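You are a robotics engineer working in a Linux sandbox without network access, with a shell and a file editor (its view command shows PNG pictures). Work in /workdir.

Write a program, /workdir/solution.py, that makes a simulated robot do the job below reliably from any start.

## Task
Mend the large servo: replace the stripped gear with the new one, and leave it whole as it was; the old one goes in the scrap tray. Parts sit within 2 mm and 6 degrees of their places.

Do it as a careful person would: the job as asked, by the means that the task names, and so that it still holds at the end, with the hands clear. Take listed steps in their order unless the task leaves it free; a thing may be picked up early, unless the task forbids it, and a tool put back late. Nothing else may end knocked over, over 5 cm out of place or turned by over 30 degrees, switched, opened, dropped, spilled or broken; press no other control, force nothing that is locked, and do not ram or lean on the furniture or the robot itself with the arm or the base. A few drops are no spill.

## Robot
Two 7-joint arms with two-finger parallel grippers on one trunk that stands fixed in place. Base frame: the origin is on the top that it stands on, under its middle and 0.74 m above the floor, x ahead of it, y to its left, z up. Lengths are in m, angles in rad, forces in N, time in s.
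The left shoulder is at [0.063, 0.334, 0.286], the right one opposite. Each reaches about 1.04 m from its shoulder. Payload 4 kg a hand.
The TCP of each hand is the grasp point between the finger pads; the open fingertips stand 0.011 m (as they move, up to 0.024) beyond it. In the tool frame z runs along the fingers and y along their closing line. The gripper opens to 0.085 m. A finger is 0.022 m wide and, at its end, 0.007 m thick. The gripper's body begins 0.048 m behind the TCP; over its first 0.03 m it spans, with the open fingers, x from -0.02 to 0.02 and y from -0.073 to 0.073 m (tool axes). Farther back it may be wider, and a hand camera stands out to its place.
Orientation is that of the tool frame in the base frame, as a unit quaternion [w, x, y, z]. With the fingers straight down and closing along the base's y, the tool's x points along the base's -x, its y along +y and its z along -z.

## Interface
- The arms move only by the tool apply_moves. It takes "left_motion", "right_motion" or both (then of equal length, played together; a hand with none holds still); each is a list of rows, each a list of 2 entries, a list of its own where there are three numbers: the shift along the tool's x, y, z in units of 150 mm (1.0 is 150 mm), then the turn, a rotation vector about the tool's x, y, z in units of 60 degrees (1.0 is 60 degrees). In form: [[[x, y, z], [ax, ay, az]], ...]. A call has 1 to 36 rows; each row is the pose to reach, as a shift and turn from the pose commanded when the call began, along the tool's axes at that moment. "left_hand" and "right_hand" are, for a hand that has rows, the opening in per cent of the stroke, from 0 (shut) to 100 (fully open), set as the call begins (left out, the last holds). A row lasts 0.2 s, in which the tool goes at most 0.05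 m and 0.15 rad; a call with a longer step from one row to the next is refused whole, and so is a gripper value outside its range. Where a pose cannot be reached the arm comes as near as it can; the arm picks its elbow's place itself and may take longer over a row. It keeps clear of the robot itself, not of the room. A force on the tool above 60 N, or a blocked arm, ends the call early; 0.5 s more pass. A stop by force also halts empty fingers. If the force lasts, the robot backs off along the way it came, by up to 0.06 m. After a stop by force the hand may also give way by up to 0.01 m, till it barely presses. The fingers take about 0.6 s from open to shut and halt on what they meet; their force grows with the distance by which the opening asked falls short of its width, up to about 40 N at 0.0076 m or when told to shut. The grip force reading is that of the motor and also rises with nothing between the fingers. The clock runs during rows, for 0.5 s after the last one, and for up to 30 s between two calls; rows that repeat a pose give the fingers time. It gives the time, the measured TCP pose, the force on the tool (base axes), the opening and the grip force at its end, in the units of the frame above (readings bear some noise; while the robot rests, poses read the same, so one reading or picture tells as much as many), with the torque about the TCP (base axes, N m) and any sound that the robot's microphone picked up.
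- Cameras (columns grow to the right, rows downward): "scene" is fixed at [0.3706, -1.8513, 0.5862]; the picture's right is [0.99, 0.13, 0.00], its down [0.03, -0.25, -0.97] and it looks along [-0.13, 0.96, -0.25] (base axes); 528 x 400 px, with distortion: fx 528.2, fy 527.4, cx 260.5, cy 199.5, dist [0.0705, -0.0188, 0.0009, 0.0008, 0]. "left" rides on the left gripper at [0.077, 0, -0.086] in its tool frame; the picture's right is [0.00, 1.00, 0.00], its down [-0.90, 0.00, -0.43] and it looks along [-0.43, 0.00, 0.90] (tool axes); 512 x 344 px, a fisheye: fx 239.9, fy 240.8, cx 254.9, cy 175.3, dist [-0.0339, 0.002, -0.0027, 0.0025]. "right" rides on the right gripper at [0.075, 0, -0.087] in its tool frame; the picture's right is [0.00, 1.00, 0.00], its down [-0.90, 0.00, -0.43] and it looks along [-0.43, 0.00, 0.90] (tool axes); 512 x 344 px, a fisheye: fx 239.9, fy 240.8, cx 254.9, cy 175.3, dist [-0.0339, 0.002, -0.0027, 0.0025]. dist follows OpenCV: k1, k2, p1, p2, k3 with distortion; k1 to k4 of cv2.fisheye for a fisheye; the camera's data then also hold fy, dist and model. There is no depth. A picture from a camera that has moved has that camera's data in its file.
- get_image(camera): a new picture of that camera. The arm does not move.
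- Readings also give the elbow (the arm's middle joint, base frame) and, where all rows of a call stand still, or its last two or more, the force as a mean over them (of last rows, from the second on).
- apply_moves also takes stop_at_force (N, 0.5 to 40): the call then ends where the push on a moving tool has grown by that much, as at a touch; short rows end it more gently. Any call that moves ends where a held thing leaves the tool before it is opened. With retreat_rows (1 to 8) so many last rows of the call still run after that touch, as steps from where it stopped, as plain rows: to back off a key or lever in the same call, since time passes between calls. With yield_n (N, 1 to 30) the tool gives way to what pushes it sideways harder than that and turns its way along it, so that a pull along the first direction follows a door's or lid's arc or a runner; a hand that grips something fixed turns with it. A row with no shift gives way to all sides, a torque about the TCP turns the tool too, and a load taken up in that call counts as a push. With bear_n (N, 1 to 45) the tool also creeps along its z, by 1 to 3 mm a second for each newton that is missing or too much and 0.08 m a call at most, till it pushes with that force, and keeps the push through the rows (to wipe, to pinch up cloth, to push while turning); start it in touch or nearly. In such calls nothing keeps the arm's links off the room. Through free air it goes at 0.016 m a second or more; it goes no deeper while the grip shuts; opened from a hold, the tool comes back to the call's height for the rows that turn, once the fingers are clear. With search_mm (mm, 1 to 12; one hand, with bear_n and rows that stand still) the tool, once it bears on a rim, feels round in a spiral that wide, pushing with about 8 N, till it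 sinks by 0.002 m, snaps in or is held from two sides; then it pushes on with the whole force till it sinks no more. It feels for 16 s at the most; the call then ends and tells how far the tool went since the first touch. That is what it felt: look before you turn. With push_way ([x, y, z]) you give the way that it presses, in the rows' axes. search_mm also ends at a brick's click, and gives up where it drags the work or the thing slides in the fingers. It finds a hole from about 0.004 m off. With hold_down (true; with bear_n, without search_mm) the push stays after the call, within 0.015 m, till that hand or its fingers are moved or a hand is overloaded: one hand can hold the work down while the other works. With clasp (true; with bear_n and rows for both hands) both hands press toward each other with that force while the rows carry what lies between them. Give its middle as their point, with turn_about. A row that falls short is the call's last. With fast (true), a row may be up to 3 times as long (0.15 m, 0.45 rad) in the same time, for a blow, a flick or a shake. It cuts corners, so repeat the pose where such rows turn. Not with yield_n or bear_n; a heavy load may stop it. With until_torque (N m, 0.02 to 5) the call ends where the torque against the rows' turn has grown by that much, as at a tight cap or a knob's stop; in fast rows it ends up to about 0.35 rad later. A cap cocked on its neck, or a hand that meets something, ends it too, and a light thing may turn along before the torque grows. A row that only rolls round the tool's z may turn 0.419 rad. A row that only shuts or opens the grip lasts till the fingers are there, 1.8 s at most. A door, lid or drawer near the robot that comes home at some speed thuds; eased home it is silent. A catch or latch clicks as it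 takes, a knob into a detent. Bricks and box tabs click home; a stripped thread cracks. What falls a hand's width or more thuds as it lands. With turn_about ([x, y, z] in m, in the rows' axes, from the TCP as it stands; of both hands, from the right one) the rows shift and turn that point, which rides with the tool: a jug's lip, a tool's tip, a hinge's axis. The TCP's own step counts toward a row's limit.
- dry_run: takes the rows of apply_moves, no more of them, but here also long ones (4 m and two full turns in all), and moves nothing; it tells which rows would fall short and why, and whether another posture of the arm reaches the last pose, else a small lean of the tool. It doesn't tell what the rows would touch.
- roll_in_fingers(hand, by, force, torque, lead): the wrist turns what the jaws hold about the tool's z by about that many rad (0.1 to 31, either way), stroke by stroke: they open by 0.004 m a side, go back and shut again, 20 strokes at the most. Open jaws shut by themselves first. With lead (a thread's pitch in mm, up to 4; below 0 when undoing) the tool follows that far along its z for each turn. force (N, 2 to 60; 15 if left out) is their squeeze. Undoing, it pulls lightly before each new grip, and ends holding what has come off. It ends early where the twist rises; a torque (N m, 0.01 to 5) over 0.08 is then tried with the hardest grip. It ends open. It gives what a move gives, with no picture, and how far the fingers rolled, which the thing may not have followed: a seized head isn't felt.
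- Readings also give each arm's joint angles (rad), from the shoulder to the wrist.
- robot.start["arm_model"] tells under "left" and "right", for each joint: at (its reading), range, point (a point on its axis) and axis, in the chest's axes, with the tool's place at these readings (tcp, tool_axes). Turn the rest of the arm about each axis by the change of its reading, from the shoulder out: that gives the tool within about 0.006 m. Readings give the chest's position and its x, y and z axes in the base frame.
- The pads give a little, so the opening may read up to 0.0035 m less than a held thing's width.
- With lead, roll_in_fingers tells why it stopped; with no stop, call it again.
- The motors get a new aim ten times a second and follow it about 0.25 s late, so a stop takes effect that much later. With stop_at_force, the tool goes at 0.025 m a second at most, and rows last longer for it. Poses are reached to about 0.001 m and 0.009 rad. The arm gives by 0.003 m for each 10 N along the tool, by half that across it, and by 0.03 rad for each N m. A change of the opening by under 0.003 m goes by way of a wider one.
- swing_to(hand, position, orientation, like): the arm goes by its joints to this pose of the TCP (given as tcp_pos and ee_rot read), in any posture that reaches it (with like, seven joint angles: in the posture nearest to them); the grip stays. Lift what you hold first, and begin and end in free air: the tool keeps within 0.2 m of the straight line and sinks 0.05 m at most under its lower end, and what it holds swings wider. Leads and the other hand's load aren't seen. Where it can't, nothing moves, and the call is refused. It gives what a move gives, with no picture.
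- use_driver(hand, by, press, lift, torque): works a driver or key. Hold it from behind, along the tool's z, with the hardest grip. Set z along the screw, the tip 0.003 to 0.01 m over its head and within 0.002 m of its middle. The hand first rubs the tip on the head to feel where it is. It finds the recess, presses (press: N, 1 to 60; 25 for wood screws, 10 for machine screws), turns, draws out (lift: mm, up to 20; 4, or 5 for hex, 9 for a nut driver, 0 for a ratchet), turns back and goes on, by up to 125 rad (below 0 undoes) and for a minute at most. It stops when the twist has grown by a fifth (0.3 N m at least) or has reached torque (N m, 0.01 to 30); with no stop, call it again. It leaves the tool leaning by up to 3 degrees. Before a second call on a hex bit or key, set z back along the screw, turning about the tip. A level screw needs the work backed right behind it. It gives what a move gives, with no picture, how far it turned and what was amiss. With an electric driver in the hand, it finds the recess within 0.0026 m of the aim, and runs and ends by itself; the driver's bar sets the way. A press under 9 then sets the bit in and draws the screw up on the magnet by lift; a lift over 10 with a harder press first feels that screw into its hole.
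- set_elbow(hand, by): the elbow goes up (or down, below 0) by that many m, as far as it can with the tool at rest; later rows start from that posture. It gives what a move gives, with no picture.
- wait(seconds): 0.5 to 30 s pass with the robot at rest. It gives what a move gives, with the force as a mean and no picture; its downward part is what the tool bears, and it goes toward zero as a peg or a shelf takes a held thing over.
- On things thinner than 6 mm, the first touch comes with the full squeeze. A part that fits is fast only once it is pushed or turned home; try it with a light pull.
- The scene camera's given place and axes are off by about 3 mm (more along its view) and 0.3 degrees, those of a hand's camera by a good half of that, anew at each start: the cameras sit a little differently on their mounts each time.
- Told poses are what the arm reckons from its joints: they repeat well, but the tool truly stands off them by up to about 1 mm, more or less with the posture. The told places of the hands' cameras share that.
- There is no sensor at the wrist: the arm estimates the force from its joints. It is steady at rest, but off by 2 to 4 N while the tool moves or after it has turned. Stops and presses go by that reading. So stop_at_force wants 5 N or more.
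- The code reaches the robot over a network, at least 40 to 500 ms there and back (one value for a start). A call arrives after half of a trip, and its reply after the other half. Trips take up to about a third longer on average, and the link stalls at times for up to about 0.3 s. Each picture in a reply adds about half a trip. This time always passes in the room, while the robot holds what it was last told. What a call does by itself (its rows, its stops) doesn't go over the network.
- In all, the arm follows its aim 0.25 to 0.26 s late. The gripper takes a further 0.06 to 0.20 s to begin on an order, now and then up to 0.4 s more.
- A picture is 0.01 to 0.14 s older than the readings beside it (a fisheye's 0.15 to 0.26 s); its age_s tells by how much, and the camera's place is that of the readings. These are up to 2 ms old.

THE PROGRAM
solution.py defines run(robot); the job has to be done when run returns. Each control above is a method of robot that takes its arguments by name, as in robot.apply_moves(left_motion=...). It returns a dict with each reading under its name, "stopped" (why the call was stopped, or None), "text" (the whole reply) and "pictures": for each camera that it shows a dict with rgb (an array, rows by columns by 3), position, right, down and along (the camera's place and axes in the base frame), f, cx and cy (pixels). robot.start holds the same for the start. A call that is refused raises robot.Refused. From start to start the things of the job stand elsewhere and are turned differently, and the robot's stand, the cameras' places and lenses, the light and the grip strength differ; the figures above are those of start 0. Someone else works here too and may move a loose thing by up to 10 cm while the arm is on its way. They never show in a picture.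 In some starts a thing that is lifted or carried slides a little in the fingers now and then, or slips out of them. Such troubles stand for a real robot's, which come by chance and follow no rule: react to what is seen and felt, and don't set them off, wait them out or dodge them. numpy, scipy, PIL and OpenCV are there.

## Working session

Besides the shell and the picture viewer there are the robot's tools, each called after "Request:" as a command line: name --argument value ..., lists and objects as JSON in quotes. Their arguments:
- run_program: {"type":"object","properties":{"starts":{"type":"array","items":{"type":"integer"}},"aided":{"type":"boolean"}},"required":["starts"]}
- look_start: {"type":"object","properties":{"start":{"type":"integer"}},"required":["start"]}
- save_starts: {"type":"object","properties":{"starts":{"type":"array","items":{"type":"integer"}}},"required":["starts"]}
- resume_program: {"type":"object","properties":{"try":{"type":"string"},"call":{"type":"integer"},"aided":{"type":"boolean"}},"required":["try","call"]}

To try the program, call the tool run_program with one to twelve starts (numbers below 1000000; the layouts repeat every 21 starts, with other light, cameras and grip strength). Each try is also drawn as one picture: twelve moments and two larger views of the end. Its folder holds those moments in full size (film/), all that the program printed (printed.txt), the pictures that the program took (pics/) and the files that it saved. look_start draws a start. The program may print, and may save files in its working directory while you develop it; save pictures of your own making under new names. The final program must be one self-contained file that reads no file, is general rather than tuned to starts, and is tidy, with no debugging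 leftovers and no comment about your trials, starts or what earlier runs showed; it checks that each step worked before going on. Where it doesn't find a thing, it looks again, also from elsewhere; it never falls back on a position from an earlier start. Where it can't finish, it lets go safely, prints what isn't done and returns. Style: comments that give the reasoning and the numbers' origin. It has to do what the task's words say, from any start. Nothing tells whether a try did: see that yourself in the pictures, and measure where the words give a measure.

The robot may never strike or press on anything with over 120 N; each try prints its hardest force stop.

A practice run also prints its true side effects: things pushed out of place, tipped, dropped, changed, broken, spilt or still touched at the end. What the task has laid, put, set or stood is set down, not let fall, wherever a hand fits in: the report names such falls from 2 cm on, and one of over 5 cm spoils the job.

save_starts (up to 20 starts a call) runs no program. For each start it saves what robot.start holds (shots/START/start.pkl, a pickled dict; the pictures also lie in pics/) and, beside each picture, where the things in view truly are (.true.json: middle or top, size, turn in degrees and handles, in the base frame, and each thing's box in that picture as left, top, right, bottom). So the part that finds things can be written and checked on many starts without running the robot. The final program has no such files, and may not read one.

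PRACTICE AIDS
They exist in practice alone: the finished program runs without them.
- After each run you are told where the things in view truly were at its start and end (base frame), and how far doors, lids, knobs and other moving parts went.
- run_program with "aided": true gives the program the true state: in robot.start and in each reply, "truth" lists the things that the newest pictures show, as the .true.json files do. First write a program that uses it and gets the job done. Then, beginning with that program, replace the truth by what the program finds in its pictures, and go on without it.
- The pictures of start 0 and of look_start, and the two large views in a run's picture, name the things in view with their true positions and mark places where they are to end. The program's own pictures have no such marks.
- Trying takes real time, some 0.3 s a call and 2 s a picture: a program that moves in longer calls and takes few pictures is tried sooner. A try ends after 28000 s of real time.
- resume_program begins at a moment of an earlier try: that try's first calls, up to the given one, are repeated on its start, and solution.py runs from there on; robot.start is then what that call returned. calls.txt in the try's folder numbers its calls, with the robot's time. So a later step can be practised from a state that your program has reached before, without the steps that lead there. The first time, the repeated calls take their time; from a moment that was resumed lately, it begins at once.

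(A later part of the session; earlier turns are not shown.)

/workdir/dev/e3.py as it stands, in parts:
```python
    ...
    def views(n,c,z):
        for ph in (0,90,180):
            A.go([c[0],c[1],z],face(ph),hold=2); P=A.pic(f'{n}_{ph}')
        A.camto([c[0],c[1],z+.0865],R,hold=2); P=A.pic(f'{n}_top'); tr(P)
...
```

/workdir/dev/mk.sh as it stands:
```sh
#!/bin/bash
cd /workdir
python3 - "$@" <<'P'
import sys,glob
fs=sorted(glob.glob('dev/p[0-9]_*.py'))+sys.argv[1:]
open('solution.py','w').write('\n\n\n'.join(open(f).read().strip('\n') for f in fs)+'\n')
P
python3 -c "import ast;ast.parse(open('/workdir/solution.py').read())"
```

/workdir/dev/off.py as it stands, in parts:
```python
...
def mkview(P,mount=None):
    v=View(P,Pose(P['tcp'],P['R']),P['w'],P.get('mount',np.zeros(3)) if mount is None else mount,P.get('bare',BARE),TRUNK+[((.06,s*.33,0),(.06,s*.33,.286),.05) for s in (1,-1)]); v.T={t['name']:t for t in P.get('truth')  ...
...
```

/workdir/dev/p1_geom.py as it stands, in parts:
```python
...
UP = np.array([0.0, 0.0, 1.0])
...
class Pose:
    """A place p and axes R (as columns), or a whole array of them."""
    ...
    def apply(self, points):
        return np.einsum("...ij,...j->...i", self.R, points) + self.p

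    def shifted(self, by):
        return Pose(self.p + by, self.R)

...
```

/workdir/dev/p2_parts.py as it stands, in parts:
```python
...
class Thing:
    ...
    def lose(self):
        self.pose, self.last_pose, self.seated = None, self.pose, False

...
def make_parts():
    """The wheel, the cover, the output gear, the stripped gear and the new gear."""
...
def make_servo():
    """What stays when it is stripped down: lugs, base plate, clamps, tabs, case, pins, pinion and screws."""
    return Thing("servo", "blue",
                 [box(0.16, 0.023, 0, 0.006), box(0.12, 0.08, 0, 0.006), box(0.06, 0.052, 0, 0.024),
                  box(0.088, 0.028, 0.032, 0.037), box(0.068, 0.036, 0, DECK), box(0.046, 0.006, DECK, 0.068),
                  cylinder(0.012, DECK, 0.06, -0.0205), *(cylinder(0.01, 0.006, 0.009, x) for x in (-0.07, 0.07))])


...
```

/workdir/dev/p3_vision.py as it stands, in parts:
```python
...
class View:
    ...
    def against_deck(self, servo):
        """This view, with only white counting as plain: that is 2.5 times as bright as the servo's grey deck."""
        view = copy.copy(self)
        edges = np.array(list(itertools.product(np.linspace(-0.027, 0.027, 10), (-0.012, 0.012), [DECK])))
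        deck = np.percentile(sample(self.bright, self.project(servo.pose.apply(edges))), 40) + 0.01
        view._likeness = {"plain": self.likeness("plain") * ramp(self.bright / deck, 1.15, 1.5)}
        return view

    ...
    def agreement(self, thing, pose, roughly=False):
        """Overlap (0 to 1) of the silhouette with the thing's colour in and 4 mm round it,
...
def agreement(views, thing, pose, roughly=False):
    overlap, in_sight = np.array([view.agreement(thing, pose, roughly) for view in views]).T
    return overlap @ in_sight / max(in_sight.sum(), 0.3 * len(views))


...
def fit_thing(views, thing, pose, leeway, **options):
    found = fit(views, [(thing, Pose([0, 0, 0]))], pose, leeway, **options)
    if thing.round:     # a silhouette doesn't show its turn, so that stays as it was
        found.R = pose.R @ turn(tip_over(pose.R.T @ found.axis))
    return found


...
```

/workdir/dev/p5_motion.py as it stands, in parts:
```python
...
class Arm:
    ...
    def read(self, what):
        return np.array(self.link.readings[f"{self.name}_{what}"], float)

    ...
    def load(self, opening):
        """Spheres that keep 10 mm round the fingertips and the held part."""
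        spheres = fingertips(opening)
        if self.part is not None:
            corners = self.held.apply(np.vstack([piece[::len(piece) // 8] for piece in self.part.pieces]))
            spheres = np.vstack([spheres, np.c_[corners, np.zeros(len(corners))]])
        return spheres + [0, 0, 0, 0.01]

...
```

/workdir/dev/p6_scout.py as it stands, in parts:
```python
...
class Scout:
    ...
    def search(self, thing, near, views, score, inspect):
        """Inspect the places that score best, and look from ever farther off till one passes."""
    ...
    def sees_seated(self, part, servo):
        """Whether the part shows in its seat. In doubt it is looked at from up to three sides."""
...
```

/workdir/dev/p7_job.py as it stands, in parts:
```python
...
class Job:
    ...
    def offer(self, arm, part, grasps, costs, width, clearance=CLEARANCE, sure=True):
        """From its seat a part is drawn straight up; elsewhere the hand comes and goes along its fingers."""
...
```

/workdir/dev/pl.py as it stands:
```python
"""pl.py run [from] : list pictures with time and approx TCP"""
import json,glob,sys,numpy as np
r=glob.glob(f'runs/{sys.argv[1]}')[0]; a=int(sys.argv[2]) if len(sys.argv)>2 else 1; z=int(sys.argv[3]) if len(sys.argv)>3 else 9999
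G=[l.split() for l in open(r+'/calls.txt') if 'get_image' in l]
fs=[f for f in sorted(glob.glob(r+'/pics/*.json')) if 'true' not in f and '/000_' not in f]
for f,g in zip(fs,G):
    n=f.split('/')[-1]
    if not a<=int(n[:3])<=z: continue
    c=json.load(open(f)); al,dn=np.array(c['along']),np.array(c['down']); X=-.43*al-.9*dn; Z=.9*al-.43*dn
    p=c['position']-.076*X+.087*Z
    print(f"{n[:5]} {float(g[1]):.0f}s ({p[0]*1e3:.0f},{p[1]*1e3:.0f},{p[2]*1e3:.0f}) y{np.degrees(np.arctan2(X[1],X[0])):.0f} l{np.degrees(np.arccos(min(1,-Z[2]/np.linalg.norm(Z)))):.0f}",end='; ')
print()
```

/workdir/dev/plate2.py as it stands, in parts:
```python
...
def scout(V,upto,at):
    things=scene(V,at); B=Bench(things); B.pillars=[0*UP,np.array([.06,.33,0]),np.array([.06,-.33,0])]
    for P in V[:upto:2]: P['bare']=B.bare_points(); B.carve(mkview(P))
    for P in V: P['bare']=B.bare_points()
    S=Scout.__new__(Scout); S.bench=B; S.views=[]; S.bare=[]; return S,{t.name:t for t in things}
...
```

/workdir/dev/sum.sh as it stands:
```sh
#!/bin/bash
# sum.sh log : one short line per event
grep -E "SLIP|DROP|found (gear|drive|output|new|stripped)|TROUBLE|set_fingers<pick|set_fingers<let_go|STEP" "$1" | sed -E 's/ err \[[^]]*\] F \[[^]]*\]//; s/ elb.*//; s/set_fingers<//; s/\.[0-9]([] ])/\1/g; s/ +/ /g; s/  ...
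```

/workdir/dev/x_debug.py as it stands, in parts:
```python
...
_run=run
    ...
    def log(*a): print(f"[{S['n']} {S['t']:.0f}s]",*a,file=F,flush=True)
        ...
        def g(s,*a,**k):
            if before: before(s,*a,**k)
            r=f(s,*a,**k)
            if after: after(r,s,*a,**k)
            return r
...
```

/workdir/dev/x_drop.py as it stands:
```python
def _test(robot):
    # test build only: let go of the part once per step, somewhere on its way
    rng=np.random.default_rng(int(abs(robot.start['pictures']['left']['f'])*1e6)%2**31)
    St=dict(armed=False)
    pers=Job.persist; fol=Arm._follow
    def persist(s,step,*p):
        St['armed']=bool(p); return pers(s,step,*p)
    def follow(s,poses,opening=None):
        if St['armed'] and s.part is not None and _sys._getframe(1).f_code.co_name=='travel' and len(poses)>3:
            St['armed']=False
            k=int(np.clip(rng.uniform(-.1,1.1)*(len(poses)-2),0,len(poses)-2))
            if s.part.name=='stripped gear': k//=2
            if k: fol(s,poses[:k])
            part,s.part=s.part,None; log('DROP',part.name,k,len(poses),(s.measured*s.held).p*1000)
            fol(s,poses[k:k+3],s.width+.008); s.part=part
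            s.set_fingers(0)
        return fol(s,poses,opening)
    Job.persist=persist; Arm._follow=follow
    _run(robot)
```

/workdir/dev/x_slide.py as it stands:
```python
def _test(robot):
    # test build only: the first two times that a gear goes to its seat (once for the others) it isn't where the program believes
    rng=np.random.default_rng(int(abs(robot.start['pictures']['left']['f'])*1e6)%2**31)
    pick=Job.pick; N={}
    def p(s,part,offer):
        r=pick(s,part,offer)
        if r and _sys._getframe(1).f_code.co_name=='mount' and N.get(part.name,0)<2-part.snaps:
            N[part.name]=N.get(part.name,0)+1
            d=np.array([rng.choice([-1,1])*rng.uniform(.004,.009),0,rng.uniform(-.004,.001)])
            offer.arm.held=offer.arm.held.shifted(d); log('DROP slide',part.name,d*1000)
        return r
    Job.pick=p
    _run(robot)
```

```bash
cd /workdir; cat > dev/insl.py <<'EOF'
"""insl.py glob name : heights (mm over goal) after each feel / search of every insert"""
import sys,glob,re
for f in sorted(glob.glob(f'runs/{sys.argv[1]}/log.txt')):
    cur=None; slide=''
    for l in open(f):
        if 'DROP slide' in l: slide=re.sub(' +',' ',l[l.rindex('['):].strip())
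        m=re.search(r'  insert ([a-z ]+) \[([^\]]*)\]',l)
        if m: cur=[m[1],[float(x) for x in m[2].split()],[],slide]; slide=''; continue
        if cur and (m:=re.search(r' [lr] (feel|search)<insert\S* \d+ \[([^\]]*)\].* w ([\d.]+)',l)):
            p=[float(x) for x in m[2].split()]; g=cur[1]
            cur[2].append(f"{m[1][0]}{p[2]-g[2]:.1f}"+(f"/{((p[0]-g[0])**2+(p[1]-g[1])**2)**.5:.1f}w{m[3]}" if m[1]=='search' else '')+('*' if 'snap' in l else ''))
        elif cur and ('let_go' in l or 'TROUBLE' in l):
            if re.search(sys.argv[2],cur[0]): print('\n'+f.split('/')[1].replace('_start','_'),cur[0][:6],cur[3],*cur[2][1:],'HOME' if 'let_go' in l else 'FAIL',end=' ')
            cur=None
        if (m:=re.search(r'sees_seated ([a-z ]+) (\w+) (\d+) (\[[^\]]*\]) (.*)',l)) and re.search(sys.argv[2],m[1]): print('|',m[2][0],m[4].replace("'",''),re.sub(r'.*z \[(\S+), .*tilt',r'\1',m[5]),end=' ')
print()
EOF
python3 dev/insl.py '046*' output; python3 dev/insl.py '046*' new;  python3 dev/insl.py '046*' 'cover|wheel'
```

```text
046_7035 output [-8.5 0. -2.9] f6.6 s-2.0/3.1w8.4 HOME | F [0.22, 0.22, 0.22] -0.008 45 
046_7035 output [-8.8 0. -2.5] f5.1 s-2.6/2.8w8.4 HOME | F [0.35, 0.37, 0.38] 0.052 0 
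046_7035 output  f-0.2 HOME | T [0.92] 0.052 0 | T [0.94] 0.052 0 
046_7036 output [-8.5 0. -2.9] f7.4 s2.1/5.8w8.4 HOME | F [0.22, 0.22, 0.22] -0.009 113 
046_7037 output [-8.5 0. -2.9] f10.0 s4.9/3.6w8.0 HOME | F [0.22, 0.22, 0.22] -0.008 113 
046_7037 output [-8.8 0. -2.5] f11.2 s5.3/3.1w8.5 HOME | F [0.23, 0.22, 0.22] -0.013 113 
046_7037 output  f0.0 HOME | T [0.90] 0.052 0 | T [0.90] 0.052 0 
046_7040 output [-8.5 0. -2.9] f11.7 s2.9/4.8w8.5 HOME | F [0.27, 0.23, 0.23] -0.013 113 
046_7040 output [-8.8 0. -2.5] f10.9 s2.2/6.4w8.5 HOME | F [0.57, 0.41, 0.48] 0.05 19 
046_7040 output  f0.1 HOME | T [0.87] 0.052 0 | T [0.89] 0.052 0 
046_7043 output [-8.5 0. -2.9] f11.7 s5.8/5.1w8.4 HOME | F [0.22, 0.22, 0.23] -0.008 113 
046_7043 output [-8.8 0. -2.5] f6.8 s-0.3/13.4w8.4 HOME | F [0.22, 0.22, 0.22] -0.008 45 
046_7043 output  f-0.2 HOME | T [0.90] 0.052 0 | T [0.82] 0.052 0 
046_7045 output [-8.5 0. -2.9] f17.9 s11.6/3.3w8.4 f12.0 s8.2/10.5w8.4 f10.4 s6.4/10.3w8.4 HOME | F [0.22, 0.22, 0.22] -0.007 44 
046_7045 output [-8.8 0. -2.5] f11.7 s6.8/5.3w8.4 HOME | F [0.22, 0.22, 0.22] -0.008 113 
046_7045 output  f-0.1 HOME | T [0.90] 0.052 0 
046_7050 output [-8.5 0. -2.9] f7.1 s-0.2/2.7w8.6 HOME | F [0.23, 0.22, 0.22] -0.013 113 
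046_7050 output [-8.8 0. -2.5] f5.4 s0.1/6.0w8.6 HOME | F [0.22, 0.22, 0.23] -0.012 113 
046_7050 output  f-0.2 HOME | T [0.88] 0.052 0 | T [0.92] 0.052 0 
046_7054 output [-8.5 0. -2.9] f18.1 s8.8/4.4w8.5 f8.7 s3.5/12.2w8.1 HOME | F [0.23, 0.23, 0.23] -0.013 113 
046_7054 output [-8.8 0. -2.5] f6.7 s0.4/6.3w8.5 HOME | F [0.22, 0.22, 0.22] -0.012 113 

046_7035 new ge [-4. 0. -0.] f16.3 s0.0/2.8w9.9 HOME | T [0.72] 0.052 0 | T [0.91] 0.052 0 | T [0.85] 0.052 0 
046_7036 new ge [-4. 0. -0.] f17.2 s1.2/3.4w10.3 HOME | T [0.80] 0.052 0 
046_7037 new ge [-4. 0. -0.] f16.4 s0.5/3.9w10.5 HOME | T [0.76] 0.052 0 | T [0.82] 0.052 0 | T [0.80] 0.052 0 
046_7040 new ge [-4. 0. -0.] f15.8 s-0.9/5.2w10.1 HOME | T [0.83] 0.052 0 | T [0.82] 0.052 0 | T [0.84] 0.052 0 
046_7043 new ge [-4. 0. -0.] f16.2 s0.3/2.9w10.4 HOME | T [0.86] 0.052 0 | T [0.82] 0.052 0 | T [0.88] 0.052 0 
046_7045 new ge [-4. 0. -0.] f16.0 s-0.1/5.7w10.4 HOME | T [0.77] 0.052 0 | T [0.83] 0.052 0 | T [0.82] 0.052 0 
046_7050 new ge [-4. 0. -0.] f17.5 s1.1/3.6w10.1 HOME | T [0.73] 0.052 0 | T [0.71] 0.052 0 | T [0.92] 0.052 0 
046_7054 new ge [-4. 0. -0.] f15.7 s-0.6/5.2w10.4 HOME | T [0.82] 0.052 0 | T [0.86] 0.052 0 

046_7035 gear c [-5.6 0. 0.4] f14.4 s14.3/2.1w36.0 f14.1 s13.4/1.2w36.0 f13.8 s13.3/2.3w36.0 f13.2 s13.2/0.9w36.0 FAIL 
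046_7035 gear c  f9.7 s4.2/4.2w36.0 f3.3 s1.5/1.9w36.0* HOME | T [0.90] 0.049 0 
046_7035 drive  [ 5.8 0. -3.8] f12.0 s-0.5/7.4w27.3 f2.0 s-2.4/14.8w27.3 f-0.6 s-3.8/14.5w27.3 f-2.6 s-4.3/8.7w27.6 FAIL | T [0.90] 0.049 0 
046_7035 drive   f0.4* HOME 
046_7037 gear c [-5.6 0. 0.4] f16.8 s8.8/4.9w36.0 f10.1 s9.5/4.2w36.0 f10.0 s9.6/3.8w36.0 f9.9 s2.9/6.5w36.0 FAIL 
046_7037 gear c  f8.7 s0.2/0.6w36.0* HOME | T [0.92] 0.049 0 
046_7037 drive  [ 5.8 0. -3.8] f11.8 s4.0/4.7w27.5* HOME 
046_7040 gear c [-5.6 0. 0.4] f16.6 s16.1/2.7w36.0 f16.5 s16.2/1.1w36.0 f16.1 s15.8/0.8w36.0 f15.9 s16.0/0.7w36.0 FAIL 
046_7040 gear c  f11.5 s3.4/1.3w36.0* HOME | T [0.90] 0.049 0 
046_7040 drive  [ 5.8 0. -3.8] f11.4 s3.7/4.9w27.5* HOME 
046_7043 gear c [-5.6 0. 0.4] f8.4 s0.0/0.9w36.0* HOME | T [0.91] 0.049 0 
046_7043 drive  [ 5.8 0. -3.8] f11.8 s4.0/5.0w27.6* HOME 
046_7045 gear c [-5.6 0. 0.4] f16.1 s7.9/6.6w36.0 f8.9 s-0.2/7.0w36.0* HOME | T [0.93] 0.049 0 
046_7045 drive  [ 5.8 0. -3.8] f11.8 s3.8/5.2w28.1* HOME 
046_7050 gear c [-5.6 0. 0.4] f14.2 s13.9/2.0w35.9 f14.4 s14.1/0.3w35.9 f14.1 s14.5/2.1w35.9 f14.0 s13.9/1.6w35.9 FAIL 
046_7050 gear c  f0.3* HOME | T [0.90] 0.049 0 
046_7050 drive  [ 5.8 0. -3.8] f11.5 s2.4/6.6w27.7 f3.5 s-2.4/15.4w27.7 f-0.5 s-2.3/18.3w27.7 f-2.1 s-2.2/18.4w27.7 FAIL | T [0.90] 0.049 0 
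046_7050 drive   f0.2* HOME 
```

```bash
cd /workdir && for p in output new; do echo $p; python3 dev/insl.py '0[34][0-9]*' $p | grep -v ^046 | awk 'NF{print $(NF-1), $NF}' | sed -E 's/w[0-9.]+//; s/ HOME//' | sort -t/ -k1.2 -g | tr '\n' ' '; echo; done
```

```text
output
s-0.5/1.6 s-0.4/0.5 s-0.4/1.7 f-0.3 f-0.3 f-0.3 f-0.2 f-0.2 f-0.2 f-0.2 s-0.2/2.2 s-0.2/2.5 f-0.1 f-0.1 f-0.1 f-0.1 f-0.1 f-0.1 f0.0 f0.0 f0.0 f0.0 f0.0 f0.0 f0.1 f0.1 f0.1 f0.2 f0.2 f0.3 f0.3 f0.5 f0.5 
new
f-3.2 f-2.5 s-1.1/2.9 s-1.0/0.7 s-0.7/0.3 s-0.6/2.6 f-0.5 f-0.5 s-0.5/1.8 s-0.5/1.8 f-0.4 s-0.4/2.2 f-0.3 f-0.3 f-0.3 s-0.3/2.2 s-0.3/3.8 f-0.2 f-0.2 s-0.2/1.1 s-0.2/2.4 f-0.1 f-0.1 f-0.1 f-0.1 s-0.1/1.1 f0.0 f0.0 f0.0 f0.1 f0.1 f0.2 f0.2 f0.4 
```

```bash
cd /workdir; cat > /tmp/h.py <<'EOF'
import glob,re,numpy as np
H={'drive wheel':7.75,'gear cover':13,'output gear':16.75,'new gear':8,'stripped gear':8}
import pickle
n=0
for f in sorted(glob.glob('runs/0*/views.pkl')):
    if f[5:8]=='046': continue
    try: V=pickle.load(open(f,'rb'))
    except Exception as e: continue
    if not isinstance(V,list): continue
    for i,P in enumerate(V):
        if not isinstance(P,dict) or not P.get('part') or not P.get('truth') or P.get('held') is None: continue
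        t=[t for t in P['truth'] if t['name']==P['part']]
        if not t: continue
        t=t[0]; hp,hR=P['held']
        if hR[2,2]>-.9: continue
        c=P['tcp']+P['R']@(hp+hR[:,2]*H[P['part']]/1e3); d=P['R'].T@(np.array(t['centre'])-c)*1e3; n+=1
        if np.linalg.norm(d)>2.4 or t['tilt']>3: print(f[5:18],i,P['part'][:6],d.round(1),'tilt',t['tilt'],round(np.degrees(np.arccos(min(1,(P['R']@hR)[2,2])))))
print(n)
EOF
python3 /tmp/h.py | tail -50
```

```text
011_start109/ 17 stripp [-0.7 -0.1  0.6] tilt 12 12
014_start129/ 17 stripp [-1.4  0.5  0.7] tilt 12 12
014_start138/ 17 stripp [-0.2 -0.2 -0. ] tilt 11 11
016_start133/ 16 stripp [-1.2 -0.   0.1] tilt 11 11
016_start134/ 17 stripp [ 0.1 -0.1  0.3] tilt 11 11
016_start134/ 25 drive  [ 2.2 -0.2 -0.9] tilt 1 0
016_start135/ 24 drive  [0.9 1.1 3. ] tilt 0 0
018_start131/ 32 gear c [ 1.1 -0.6 -3.3] tilt 5 0
018_start139/ 17 stripp [-1.4  0.7  0.1] tilt 11 11
018_start140/ 16 stripp [-1.1  0.  -0.1] tilt 11 11
018_start142/ 25 drive  [2.5 0.4 0.7] tilt 0 0
018_start144/ 20 stripp [ 0.2 -0.2  0.2] tilt 12 12
018_start146/ 17 stripp [-0.2 -0.1  0.7] tilt 11 12
019_start155/ 36 stripp [-0.1  2.4 -0.7] tilt 3 12
020_start180/ 68 stripp [ 1.4 -0.2  0.1] tilt 11 11
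032_start6308 22 stripp [-1.7  0.5  0.3] tilt 12 12
035_start1016 19 stripp [-1.4 -0.7  0. ] tilt 11 11
035_start6308 19 stripp [-1.   0.9  0.5] tilt 12 12
035_start6308 23 new ge [ 0.1  0.3 -2.7] tilt 0 0
040_start7001 58 stripp [ 1.6 -2.  -0.8] tilt 4 12
040_start7001 101 gear c [2.1 0.7 1.7] tilt 1 0
040_start7004 113 gear c [1.4 0.2 3.1] tilt 2 0
040_start7011 60 stripp [-0.8  0.1 -0. ] tilt 23 23
040_start7011 93 gear c [ 1.  -0.9  4. ] tilt 2 0
040_start7013 52 new ge [ 2.8 -0.  -0.8] tilt 1 0
042_start6999 103 drive  [-0.2  0.4  0.2] tilt 4 0
042_start7000 66 stripp [ 0.6  0.4 -0. ] tilt 11 11
042_start7003 54 stripp [102.1 -17.7  53.6] tilt 0 0
045_start7000 43 stripp [ 1.7 -0.1 -0.1] tilt 11 12
045_start7000 66 gear c [1.1 0.3 4.9] tilt 2 0
045_start7016 57 stripp [-3.3 -0.1 -0.5] tilt 2 0
045_start7017 60 stripp [-1.7  0.9  0.2] tilt 11 11
045_start7017 101 drive  [ 2.4  0.3 -0.4] tilt 0 0
045_start7020 97 gear c [0.6 0.2 2.6] tilt 2 0
300
```

```bash
cd /workdir && python3 dev/pl.py 043_start6372 140 215; for n in 7036 7054; do bash dev/sum.sh runs/046_start$n/log.txt 150 | awk '/STEP mount gear cover/{f=1} f' | head -22; done
```

```text
141_r 208s (223,107,82) y75 l0; 157_r 235s (280,20,93) y59 l0; 197_r 353s (259,80,156) y60 l0; 200_r 355s (258,80,95) y60 l0; 204_r 362s (259,81,95) y-30 l0; 211_r 373s (260,81,95) y180 l0; 214_r 379s (260,80,92) y149 l0; 
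[143 237s] STEP mount gear cover output gear new gear cpu 11
[152 246s] TROUBLE the output gear isn't seen in its place
[340 524s] found output gear [269 11 20] yaw -68 tilt 116 TRUE [0.284, 0.015, 0.013] z [-0.009, 0.035] yaw -59 tilt 113
[340 524s] TROUBLE neither hand can get at the output gear
[356 548s] found output gear [269 11 22] yaw -69 tilt 117 TRUE [0.284, 0.015, 0.013] z [-0.009, 0.035] yaw -59 tilt 113
[363 566s] r pick<p 3 [284 14 48] yaw 77 tilt 138 w 0.0
[364 568s] r pick<p 3 [284 14 48] yaw 77 tilt 138 w 52.1
[364 568s] TROUBLE the fingers shut to 0 mm, which isn't the output gear
[381 588s] found output gear [278. 20 19] yaw -83 tilt 112 TRUE [0.293, 0.021, 0.013] z [-0.009, 0.035] yaw -76 tilt 113
[388 608s] r pick<p 3 [286 33 44] yaw -1 tilt 151 w 0.0
[389 610s] r pick<p 3 [286 33 45] yaw -1 tilt 151 w 45.2
[389 610s] TROUBLE the fingers shut to 0 mm, which isn't the output gear
[406 631s] found output gear [280 3 20. ] yaw -111 tilt 112 TRUE [0.293, -0.006, 0.013] z [-0.009, 0.035] yaw 38 tilt 113
[413 647s] r pick<p 3 [297. -9 49] yaw -103 tilt 142 w 0.0
[414 648s] r pick<p 3 [296 -8. 50] yaw -102 tilt 141 w 54.3
[414 648s] TROUBLE the fingers shut to 0 mm, which isn't the output gear
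[429 669s] found output gear [299. -10 20] yaw -125 tilt 112 TRUE [0.307, -0.023, 0.013] z [-0.004, 0.031] yaw 35 tilt 113
[440 696s] r pick<p 3 [312. -30. 40] yaw -140 tilt 141 w 3.0
[441 698s] r pick<p 3 [311 -29 40] yaw -140 tilt 141 w 54.3
[441 698s] TROUBLE the fingers shut to 3 mm, which isn't the output gear
[459 722s] found output gear [291 -6 23] yaw -165 tilt 111 TRUE [0.282, -0.019, 0.017] z [-0.005, 0.039] yaw -23 tilt 110
[466 741s] r pick<p 3 [285 -14 53] yaw 51 tilt 171 w 0.0
[149 276s] STEP mount gear cover output gear new gear cpu 10
[159 287s] TROUBLE the output gear isn't seen in its place
[188 330s] found output gear [59 66 19] yaw -130 tilt 116 TRUE [0.072, 0.059, 0.009] z [-0.013, 0.031] yaw 80 tilt 113
[195 347s] r pick<p 3 [72 60 36] yaw 49 tilt 172 w 19.6
[201 360s] r let_go<lay_down 3 [260. 119 35] yaw 47 tilt 179 w 29.6
[218 381s] found output gear [253 124 16] yaw -110 tilt 111 TRUE [0.268, 0.118, 0.009] z [-0.013, 0.031] yaw 81 tilt 113
[227 402s] r pick<p 3 [262 120 32] yaw -25 tilt 171 w 24.8
[235 422s] r let_go<lay_down 3 [265 329 20] yaw 34 tilt 117 w 34.8
[251 443s] found output gear [276. 337 4] yaw -63 tilt 44 TRUE [0.286, 0.344, 0.016] z [-0.008, 0.04] yaw 98 tilt 45
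[258 463s] r pick<p 3 [298 349 40] yaw 47 tilt 165 w 8.5
[264 476s] r let_go<lay_down 3 [272 121 44] yaw -10 tilt 139 w 18.5
[281 496s] found output gear [279 120 0. ] yaw -130 tilt 0 TRUE [0.28, 0.119, 0.017] z [0.0, 0.034] yaw 24 tilt 0
[290 510s] r pick<p 3 [280 119. 42] yaw 124 tilt 179 w 8.5
[291 513s] DROP slide output gear [-8 0. -2]
[297 539s] r let_go<mount 3 [163 63. 92] yaw 165 tilt 179 w 18.1
[308 551s] TROUBLE the output gear isn't seen in its place
[505 837s] TROUBLE the output gear is nowhere to be seen
[505 837s] STEP clear_away cpu 84
```

```bash
cd /workdir && cat > dev/where.py <<'EOF'
"""where.py run part from : true place of the part in each view from that one on"""
import pickle,sys,glob,numpy as np
V=pickle.load(open(glob.glob(f'runs/{sys.argv[1]}/views.pkl')[0],'rb')); last=None
for i,P in enumerate(V):
    if P['call']<int(sys.argv[3]) or P['call']>int((sys.argv+[99999])[4]): continue
    t=[t for t in P['truth'] or [] if t['name']==sys.argv[2]]; s=t and (t[0]['centre'],t[0]['tilt'])
    print(f"{i}:{P['arm'][0]}({P['tcp'][0]*1e3:.0f},{P['tcp'][1]*1e3:.0f},{P['tcp'][2]*1e3:.0f})",'-' if not t else '+' if s==last else s,end='; '); last=s or last
print()
EOF
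python3 dev/where.py 046_start7054 'output gear' 297; python3 dev/where.py 046_start7036 'output gear' 143 340
```

```text
51:r(156,65,145) ([0.036, 0.008, 0.009], 113); 52:r(176,86,144) +; 53:r(197,66,144) +; 54:r(176,65,144) +; 55:r(177,65,144) +; 56:r(177,66,189) +; 57:r(177,65,155) +; 58:r(254,-60,96) +; 59:r(265,-42,92) +; 60:r(273,-49,92) -; 61:r(176,65,156) +; 62:r(177,66,155) +; 63:r(177,65,200) +; 64:r(215,416,92) -; 65:r(205,356,78) -; 66:r(188,363,92) +; 67:r(150,50,155) +; 68:r(300,50,156) +; 69:r(150,199,155) +; 70:r(150,-100,155) -; 71:r(325,456,80) -; 72:r(325,456,80) -; 73:r(218,428,81) -; 74:r(61,84,154) -; 75:r(229,471,118) -; 76:r(193,468,80) -; 77:r(299,497,80) -; 78:r(300,200,154) +; 79:r(300,-99,155) +; 80:r(30,148,154) -; 81:r(148,468,80) -; 82:r(246,438,83) -; 83:r(184,422,83) -; 84:r(60,-65,155) -; 85:r(251,-143,92) +; 86:r(240,-125,96) -; 87:r(240,-125,95) +; 88:r(228,369,92) -; 89:r(262,369,93) -; 90:r(245,419,92) -; 91:r(220,350,155) -; 92:r(236,394,141) +; 93:r(212,412,175) -; 94:r(212,412,175) -; 95:r(215,426,78) -; 96:r(239,464,81) -; 97:r(264,421,47) -; 98:r(279,350,152) -; 99:r(211,522,81) -; 100:r(211,522,81) -; 101:r(272,464,84) -; 102:r(230,517,84) -; 103:r(229,527,175) -; 104:r(229,527,175) -; 105:r(160,-232,153) +; 
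25:r(194,4,144) ([0.284, 0.015, 0.013], 113); 26:r(188,33,144) +; 27:r(158,26,144) +; 28:r(176,15,144) +; 29:r(177,15,144) +; 30:r(177,14,144) +; 31:r(177,14,155) +; 32:r(280,20,94) +; 33:r(280,20,94) +; 34:r(280,20,95) +; 35:r(206,457,80) -; 36:r(266,398,84) -; 37:r(205,457,80) -; 38:r(248,369,92) -; 39:r(230,310,95) +; 40:r(231,300,78) -; 41:r(177,14,154) +; 42:r(177,14,155) +; 43:r(177,15,155) +; 44:r(285,-316,95) -; 45:r(243,-291,93) +; 46:r(295,-280,95) -; 47:r(283,-230,92) +; 48:r(264,-240,95) -; 49:r(264,-240,95) +; 50:r(150,50,155) +; 51:r(245,434,93) -; 52:r(228,384,92) -; 53:r(228,383,93) -; 54:r(150,-101,156) +; 55:r(250,386,77) -; 56:r(193,383,93) -; 57:r(260,401,92) -; 58:r(300,50,155) +; 59:r(202,353,84) -; 60:r(193,386,118) -; 61:r(176,274,142) -; 62:r(300,-100,155) +; 63:r(487,310,80) +; 64:r(487,310,80) +; 65:r(535,165,300) +; 66:r(60,85,156) +; 67:r(220,532,81) -; 68:r(184,503,81) -; 69:r(290,532,80) -; 70:r(150,200,155) +; 71:r(70,-100,155) +; 72:r(300,200,154) +; 73:r(230,353,96) -; 74:r(235,345,95) -; 75:r(235,344,95) +; 76:r(280,20,95) +; 77:r(280,20,95) +; 78:r(280,20,95) +; 
```

```bash
cd /workdir && bash dev/mk.sh && cp solution.py /tmp/sol12.py && cat > dev/held.py <<'EOF'
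"""held.py : collect the pictures of parts held over their seats -> /tmp/held.pkl"""
import glob,pickle,numpy as np
out=[]
for f in sorted(glob.glob('runs/0[2-4]*/views.pkl')):
    try: V=pickle.load(open(f,'rb'))
    except Exception: continue
    if not isinstance(V,list): continue
    for i,P in enumerate(V):
        if not isinstance(P,dict) or not P.get('part') or P['part']=='stripped gear' or P.get('held') is None or 'servo' not in P.get('poses',{}): continue
        if np.linalg.norm((P['tcp']-P['poses']['servo'][0])[:2])<.05 and P['tcp'][2]<.17: out.append((f[5:18].replace('start','').strip('/')+f':{i}',P))
pickle.dump(out,open('/tmp/held.pkl','wb')); print(len(out))
EOF
python3 dev/held.py; cat dev/replay.py | head -30
```

```text
161
"""replay.py [pattern] : rerun Scout.inspect on the views recorded in real runs"""
import os,re,sys,time; os.environ['OMP_NUM_THREADS']=os.environ['OPENBLAS_NUM_THREADS']='1'
exec(open('/workdir/dev/off.py').read()); cv2.setNumThreads(1)
def cases(run):
    V=None; looks=[]; last=None
    for l in open(run+'/log.txt'):
        if m:=re.search(r'  look (\d+)',l): looks.append(int(m[1]))
        if re.search('confirm|STEP|TROUBLE|best_fit scrap',l): looks=[]
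        if m:=re.search(r'best_fit (drive wheel|gear cover|\w+ gear) \[(.*?)\]',l):
            V=V or load(run+'/views.pkl'); idx=looks[-3:]; looks=[]
            if len(idx)<3 or not V[0]['truth']: continue
            p=np.array(m[2].split(),float)/1000; t=next((t for i in idx for t in V[i]['truth'] if t['name']==m[1]),None)
            if t and np.linalg.norm((p-t['centre'])[:2])>.035: t=None
            if t and last==(t['name'],np.round(t['centre'],2).tolist()): continue
            last=t and (t['name'],np.round(t['centre'],2).tolist())
            yield V,idx,m[1],p,t
def setup(V,idx,name):
    parts=make_parts(); things=[make_servo(),make_tray(),*parts]; B=Bench(things); part=next(p for p in parts if p.name==name)
    for t in things:
        if t.name in V[idx[-1]]['poses'] and t is not part: t.pose=Pose(*V[idx[-1]]['poses'][t.name]); t.seated=t.pose.p[2]>.04
    S=Scout.__new__(Scout); S.bench=B; views=[mkview(V[i]) for i in idx]
    for P in V[:min(idx[0],14)]: B.carve(mkview(P))
    def look_round(point,count,*a):
        S.bare=[B.carve(v) for v in views]; return views
    S.look_round=look_round
    return S,part,views
BF=best_fit
def one(run):
    out=[]
    for V,idx,name,p,t in cases(run):
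```

```bash
cd /workdir && cat dev/off.py && cat > dev/held2.py <<'EOF'
import os,sys; os.environ['OMP_NUM_THREADS']=os.environ['OPENBLAS_NUM_THREADS']='1'
exec(open('/workdir/dev/off.py').read()); cv2.setNumThreads(1)
from multiprocessing import Pool
H={'drive wheel':7.75,'gear cover':13,'output gear':16.75,'new gear':8}
D=pickle.load(open('/tmp/held.pkl','rb'))
OFF=[(0,0),(3,0),(-3,0),(0,3),(6,0),(-6,0),(9,2),(-9,2)]
def measure(view,part,pose):
    axes=view.tool.R; best=pose
    guesses=[pose.shifted(axes@[x,0,0]) for x in (0,-.006,.006)]
    poses=[fit_thing([view],part,g,LEE,axes=axes,reach=.005) for g in guesses]
    return max(poses,key=lambda p:agreement([view],part,p))
def one(a):
    tag,P=a; part=next(p for p in make_parts() if p.name==P['part']); sv=make_servo(); sv.pose=Pose(*P['poses']['servo'])
    view=mkview(P).against_deck(sv); pose=view.tool*Pose(*P['held']); m=H[part.name]/1e3*UP
    t=[t for t in P['truth'] or [] if t['name']==part.name]
    tr=view.tool.R.T@(t[0]['centre']-pose.apply(m))*1e3 if t else np.full(3,np.nan)
    res=[]
    for x,z in OFF:
        b=pose.shifted(view.tool.R@[-x/1e3,0,-z/1e3]); f=measure(view,part,b)
        d=view.tool.R.T@(f.apply(m)-pose.apply(m))*1e3
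        res.append([d[0],d[2],np.degrees(f.tilt),agreement([view],part,b),agreement([view],part,f),view.agreement(part,f)[1]])
    return tag,part.name,tr,np.array(res)
LEE=np.array(eval(sys.argv[1]))
R=Pool(3).map(one,D); pickle.dump(R,open('/tmp/heldres.pkl','wb'))
np.set_printoptions(precision=2,suppress=True,linewidth=200)
for n in H:
    A=np.array([r[3] for r in R if r[1]==n]); T=np.array([r[2] for r in R if r[1]==n]); print(n,len(A),'agree believed',np.percentile(A[:,0,3],[0,10,50]),'fit',np.percentile(A[:,0,4],[0,10,50]),'sight',np.percentile(A[:,0,5],[0,10,50]))
    for k,o in enumerate(OFF):
        ex,ez=A[:,k,0]-np.nan_to_num(T[:,0]),A[:,k,1]-np.nan_to_num(T[:,2])
        print('  ',o,'ex',np.percentile(ex,[0,10,50,90,100]).round(1),'ez',np.percentile(ez,[0,10,50,90,100]).round(1),'before',np.percentile(A[:,k,3],[10,50,90]))
EOF
time python3 dev/held2.py '[.005,.001,.003,0,0,0]'
```

```text
import sys,glob,pickle,os
sys.path.insert(0,'/workdir/dev')
from cam import load,save,ticks
for f in sorted(glob.glob(os.environ.get('SRC','/workdir/dev')+'/p[0-9]_*.py')): exec(compile(open(f).read(),f,'exec'))
np.set_printoptions(precision=2,suppress=True,linewidth=200)
BARE=np.array([(x,y,0) for x in np.arange(.0,.33,.02) for y in np.arange(-.45,.65,.02)])
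def mkview(P,mount=None):
    v=View(P,Pose(P['tcp'],P['R']),P['w'],P.get('mount',np.zeros(3)) if mount is None else mount,P.get('bare',BARE),TRUNK+[((.06,s*.33,0),(.06,s*.33,.286),.05) for s in (1,-1)]); v.T={t['name']:t for t in P.get('truth') or []}; return v
def tpose(t,th): return Pose([t['centre'][0],t['centre'][1],t['foot_top_z'][0]],turn_z(np.radians(t['yaw'])))
def crop(v,c,things=(),half=50,sc=4,img=None):
    o=np.round(v.project(np.array(c))).astype(int)-half
    im=v.picture['rgb'] if img is None else np.repeat((img*255).astype(np.uint8)[...,None],3,2)
    im=(im*(.6+.4*v.seen[...,None])+(1-v.seen[...,None])*[0,0,50]).astype(np.uint8)
    im=cv2.warpAffine(im,np.array([[sc,0,-(o[0]-.5)*sc-.5],[0,sc,-(o[1]-.5)*sc-.5]]),(int(2*half*sc),int(2*half*sc)),flags=cv2.INTER_CUBIC)
    for th,pose in things:
        for p in v.outline(th,pose)[1]: cv2.circle(im,tuple(np.round((p-o+.5)*sc-.5).astype(int).tolist()),1,(255,0,255),-1)
    return im
drive wheel 45 agree believed [0.15 0.84 0.93] fit [0.14 0.87 0.97] sight [0.05 0.75 0.94]
   (0, 0) ex [-4.2 -2.9 -1.1  0.4  1.2] ez [-1.6 -0.3  1.6  3.4  4.3] before [0.84 0.93 0.96]
   (3, 0) ex [-4.4 -3.  -1.1  0.2  1.1] ez [-1.4 -0.3  1.7  3.6  4.6] before [0.69 0.78 0.83]
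   (-3, 0) ex [-4.  -2.6 -0.9  0.4  1.1] ez [-1.8 -0.5  1.6  3.1  3.9] before [0.75 0.82 0.87]
   (0, 3) ex [-3.4 -1.9 -0.5  0.7  1.9] ez [-3.8 -0.8  1.   2.3  2.8] before [0.74 0.83 0.88]
   (6, 0) ex [-4.2 -3.2 -1.1  0.1  0.9] ez [-1.1 -0.1  1.7  3.8  4.9] before [0.56 0.66 0.69]
   (-6, 0) ex [-3.8 -2.3 -0.8  0.4  1.2] ez [-1.6 -0.3  1.5  2.9  3.6] before [0.62 0.66 0.7 ]
   (9, 2) ex [-3.9 -2.3 -0.8  0.4  1.2] ez [-1.5 -0.5  1.4  2.9  3.6] before [0.43 0.52 0.58]
   (-9, 2) ex [-3.2 -1.6 -0.2  0.9  1.9] ez [-2.5 -1.   0.5  1.9  2.4] before [0.55 0.59 0.62]
gear cover 38 agree believed [0.71 0.99 1.03] fit [0.81 1.01 1.05] sight [0.91 0.92 0.94]
   (0, 0) ex [-2.5 -1.3  0.3  1.3  2.3] ez [-3.2 -2.8 -0.7  1.7  5.9] before [0.99 1.03 1.05]
   (3, 0) ex [-2.8 -1.3  0.2  1.3  2.2] ez [-3.  -2.5 -0.6  1.7  6.4] before [0.69 0.96 0.98]
   (-3, 0) ex [-2.7 -1.3  0.4  1.8  5.1] ez [-3.3 -2.8 -0.8  2.   6.5] before [0.94 1.   1.03]
   (0, 3) ex [-2.4 -1.2  0.4  1.4  2.4] ez [-3.3 -2.9 -1.   1.5  5.7] before [0.76 0.99 1.02]
   (6, 0) ex [-2.4 -1.4  0.2  1.3  2.2] ez [-3.  -2.7 -0.6  1.8  5. ] before [0.65 0.7  0.81]
   (-6, 0) ex [-2.5 -1.3  0.4  1.8  5.3] ez [-3.2 -2.8 -0.8  2.   5.9] before [0.64 0.74 0.95]
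   (9, 2) ex [-2.4 -1.3  0.3  1.3  2.3] ez [-3.2 -2.8 -0.8  1.7  5.4] before [0.66 0.69 0.79]
   (-9, 2) ex [-2.2 -1.2  0.5  1.9  5.7] ez [-3.4 -3.  -1.   1.9  5.6] before [0.6  0.65 0.85]
output gear 38 agree believed [0.64 0.74 0.84] fit [0.68 0.81 0.87] sight [0.23 0.49 0.53]
   (0, 0) ex [-5.7 -3.8 -2.5 -0.8  0.7] ez [-1.2  0.4  3.4  4.8  8.9] before [0.74 0.84 0.88]
   (3, 0) ex [-5.9 -3.6 -2.4 -0.9  0.5] ez [-1.6  0.7  3.1  5.1  8.6] before [0.61 0.71 0.75]
   (-3, 0) ex [-5.5 -3.6 -2.2 -0.8  0.5] ez [-2.8  0.7  3.   4.5  8.6] before [0.57 0.66 0.74]
   (0, 3) ex [-4.8 -2.9 -1.6  0.2  1.4] ez [-4.6 -1.1  2.   3.4  7.5] before [0.7  0.79 0.82]
   (6, 0) ex [-5.7 -3.8 -2.5 -0.8  0.7] ez [-1.2  0.4  3.4  4.8  8.9] before [0.49 0.54 0.58]
   (-6, 0) ex [-5.4 -3.4 -2.2 -0.7  0.7] ez [-1.8  0.1  2.8  4.2  8.3] before [0.48 0.56 0.61]
   (9, 2) ex [-4.9 -3.  -1.9 -0.3  1.1] ez [-2.7 -0.1  2.2  3.6  7.8] before [0.43 0.51 0.54]
   (-9, 2) ex [-4.5 -2.6 -1.4  0.2  1.4] ez [-4.4 -1.   1.6  3.1  7.3] before [0.45 0.52 0.57]
new gear 40 agree believed [0.02 0.07 0.35] fit [0.05 0.08 0.38] sight [0.07 0.15 0.51]
   (0, 0) ex [-1.4 -0.5  1.2  2.1  9.4] ez [-15.3  -3.5  -1.6   0.3   3.4] before [0.07 0.35 0.67]
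   (3, 0) ex [-1.1 -0.8  0.9  2.   2.4] ez [-4.4 -3.4 -1.6  0.5  3.6] before [0.01 0.13 0.39]
   (-3, 0) ex [-0.9 -0.3  1.4  8.5 18.9] ez [-13.   -3.6  -1.6   2.    7.4] before [0.07 0.33 0.51]
   (0, 3) ex [-0.   0.4  1.7  2.6 11.3] ez [-17.7  -4.6  -3.   -0.8   2.2] before [0.02 0.19 0.53]
   (6, 0) ex [-1.6 -1.   0.7  1.6  9.8] ez [-21.4  -2.9  -1.2   0.4   3.1] before [0.   0.06 0.23]
   (-6, 0) ex [-1.4 -0.1  1.6  8.9 19.2] ez [-16.3  -3.6  -1.5   3.2   6.9] before [0.09 0.3  0.42]
   (9, 2) ex [-1.2 -0.5  1.1  2.1  9.8] ez [-21.3  -3.6  -1.8   0.1   2.4] before [0.   0.03 0.16]
   (-9, 2) ex [ 0.1  0.5  1.9 12.9 20.3] ez [-14.7  -4.2  -2.6   0.9   5.6] before [0.09 0.26 0.38]
real	0m39.253s
user	1m16.265s
sys	0m0.358s
```

```bash
cd /workdir && sed -i 's/for x in (0,-.006,.006)/for x in (0,)/; s/reach=.005/reach=.008/; s/^OFF=.*/OFF=[(0,0),(4,0),(-4,0),(9,0),(-9,0)]/' dev/held2.py && python3 dev/held2.py '[.01,.001,0,0,0,0]' && python3 - <<'EOF'
import pickle,numpy as np
np.set_printoptions(precision=2,suppress=True,linewidth=200)
for tag,n,tr,r in pickle.load(open('/tmp/heldres.pkl','rb')):
    if n!='new gear' and (abs(r[0,0])>1.7 or r[0,5]<.4): print(tag,n[:6],tr.round(1),r[0,[0,3,4,5]])
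EOF
```

```text
drive wheel 45 agree believed [0.15 0.84 0.93] fit [0.14 0.84 0.96] sight [0.05 0.72 0.93]
   (0, 0) ex [-1.9 -0.9  0.1  0.8  1.3] ez [-0.7 -0.5 -0.2  0.3  0.9] before [0.84 0.93 0.96]
   (4, 0) ex [-1.9 -0.9  0.1  0.8  1.3] ez [-0.7 -0.5 -0.2  0.3  0.9] before [0.64 0.73 0.77]
   (-4, 0) ex [-1.9 -0.9  0.1  0.8  1.3] ez [-0.7 -0.5 -0.2  0.3  0.9] before [0.71 0.77 0.81]
   (9, 0) ex [-9.3 -1.   0.1  0.8  1.3] ez [-0.7 -0.5 -0.2  0.3  0.9] before [0.47 0.57 0.62]
   (-9, 0) ex [-1.9 -0.9  0.1  0.9 15.2] ez [-0.7 -0.5 -0.2  0.3  0.9] before [0.52 0.56 0.58]
gear cover 38 agree believed [0.71 0.99 1.03] fit [0.76 1.01 1.05] sight [0.91 0.93 0.94]
   (0, 0) ex [-1.3 -0.7  0.1  1.   2.6] ez [-4.9 -1.9 -0.2  0.4  1.1] before [0.99 1.03 1.05]
   (4, 0) ex [-1.3 -0.7  0.1  1.   2.6] ez [-4.9 -1.9 -0.2  0.4  1.1] before [0.67 0.75 0.97]
   (-4, 0) ex [-1.3 -0.7  0.1  1.   2.6] ez [-4.9 -1.9 -0.2  0.4  1.1] before [0.78 0.97 1.01]
   (9, 0) ex [-1.3 -0.7  0.1  1.   2.6] ez [-4.9 -1.9 -0.2  0.4  1.1] before [0.67 0.69 0.79]
   (-9, 0) ex [-1.3 -0.7  0.1  1.   2.6] ez [-4.9 -1.9 -0.2  0.4  1.1] before [0.58 0.61 0.69]
output gear 38 agree believed [0.64 0.74 0.84] fit [0.69 0.77 0.85] sight [0.23 0.49 0.52]
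   (0, 0) ex [-2.6 -1.5 -0.7  0.3  1.7] ez [-0.5 -0.2  0.2  0.7  1.1] before [0.74 0.84 0.88]
   (4, 0) ex [-2.6 -1.5 -0.7  0.3  1.6] ez [-0.5 -0.2  0.2  0.7  1.1] before [0.55 0.64 0.68]
   (-4, 0) ex [-2.6 -1.5 -0.7  0.3  1.8] ez [-0.5 -0.2  0.2  0.7  1.1] before [0.53 0.61 0.68]
   (9, 0) ex [-14.4 -12.   -0.8   0.1   0.8] ez [-0.5 -0.2  0.2  0.7  1.1] before [0.46 0.52 0.55]
   (-9, 0) ex [-2.6 -1.5 -0.7  0.3  1.8] ez [-0.5 -0.2  0.2  0.7  1.1] before [0.45 0.52 0.56]
new gear 40 agree believed [0.02 0.07 0.35] fit [0.02 0.07 0.38] sight [0.07 0.15 0.51]
   (0, 0) ex [-1.5 -1.1 -0.2  0.6  1.4] ez [-0.9 -0.7 -0.   0.4  2.7] before [0.07 0.35 0.67]
   (4, 0) ex [-7.8 -1.3 -0.2  0.5  1. ] ez [-0.9 -0.7 -0.   0.4  2.7] before [0.   0.09 0.28]
   (-4, 0) ex [-1.6 -1.  -0.1  0.8  7.2] ez [-0.9 -0.7 -0.   0.4  2.7] before [0.08 0.32 0.49]
   (9, 0) ex [-26.6  -9.3  -0.6   0.3   1. ] ez [-0.9 -0.7 -0.   0.4  2.7] before [0.   0.03 0.18]
   (-9, 0) ex [-1.4 -1.  -0.   7.3 12.4] ez [-0.9 -0.7 -0.   0.4  2.7] before [0.09 0.26 0.38]
035_6308:40 output [0.  0.5 0.3] [-1.31  0.84  0.81  0.27]
040_7001:85 output [ 0.8 -0.1  0.3] [-0.63  0.86  0.84  0.27]
040_7001:101 gear c [2.1 0.7 1.7] [2.35 0.96 1.01 0.94]
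040_7004:113 gear c [1.4 0.2 3.1] [1.72 1.03 1.06 0.94]
040_7009:91 output [ 0.8 -0.  -0.2] [-1.58  0.76  0.69  0.23]
040_7009:115 drive  [0.3 0.4 0.1] [-0.54  0.15  0.14  0.05]
040_7011:93 gear c [ 1.  -0.9  4. ] [3.64 0.71 1.04 0.94]
042_7009:74 gear c [1.  0.8 0.9] [2.09 1.01 1.04 0.93]
045_7000:66 gear c [1.1 0.3 4.9] [3.57 0.71 1.03 0.94]
```

```bash
cd /workdir && cat > dev/x_slide2.py <<'EOF'
def _test(robot):
    # test build only: each gear goes on again and again, held off by known amounts
    rng=np.random.default_rng(int(robot.start['pictures']['left']['rgb'].sum()))
    pick=Job.pick; pers=Job.persist; St={}
    def p(s,part,offer):
        r=pick(s,part,offer)
        if r and _sys._getframe(1).f_code.co_name=='mount' and part.name in St:
            d=np.array([St.pop(part.name)/1e3,0,0]); offer.arm.held=offer.arm.held.shifted(d); log('DROP slide',part.name,d*1000)
        return r
    def persist(s,step,*parts):
        if step!=s.mount or parts[0].snaps: return pers(s,step,*parts)
        part=parts[0]; k=rng.choice([-1,1])
        for d in ([4,-6,6] if part is s.new else [2.5,-2.5,3.5,-3.5,5,-5]):
            St[part.name]=k*d; pers(s,step,*parts)
            if not s.scout.sees_seated(part,s.servo): part.lose()
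            pers(s,s.lay_ready,part)
        pers(s,step,*parts)
    Job.pick=p; Job.persist=persist
    _run(robot)
EOF
sed -i "s/rng=np.random.default_rng(.*/rng=np.random.default_rng(int(robot.start['pictures']['left']['rgb'].sum()))/" dev/x_slide.py dev/x_drop.py; bash dev/mk.sh dev/x_debug.py dev/x_slide2.py
```

```text
(no output)
```

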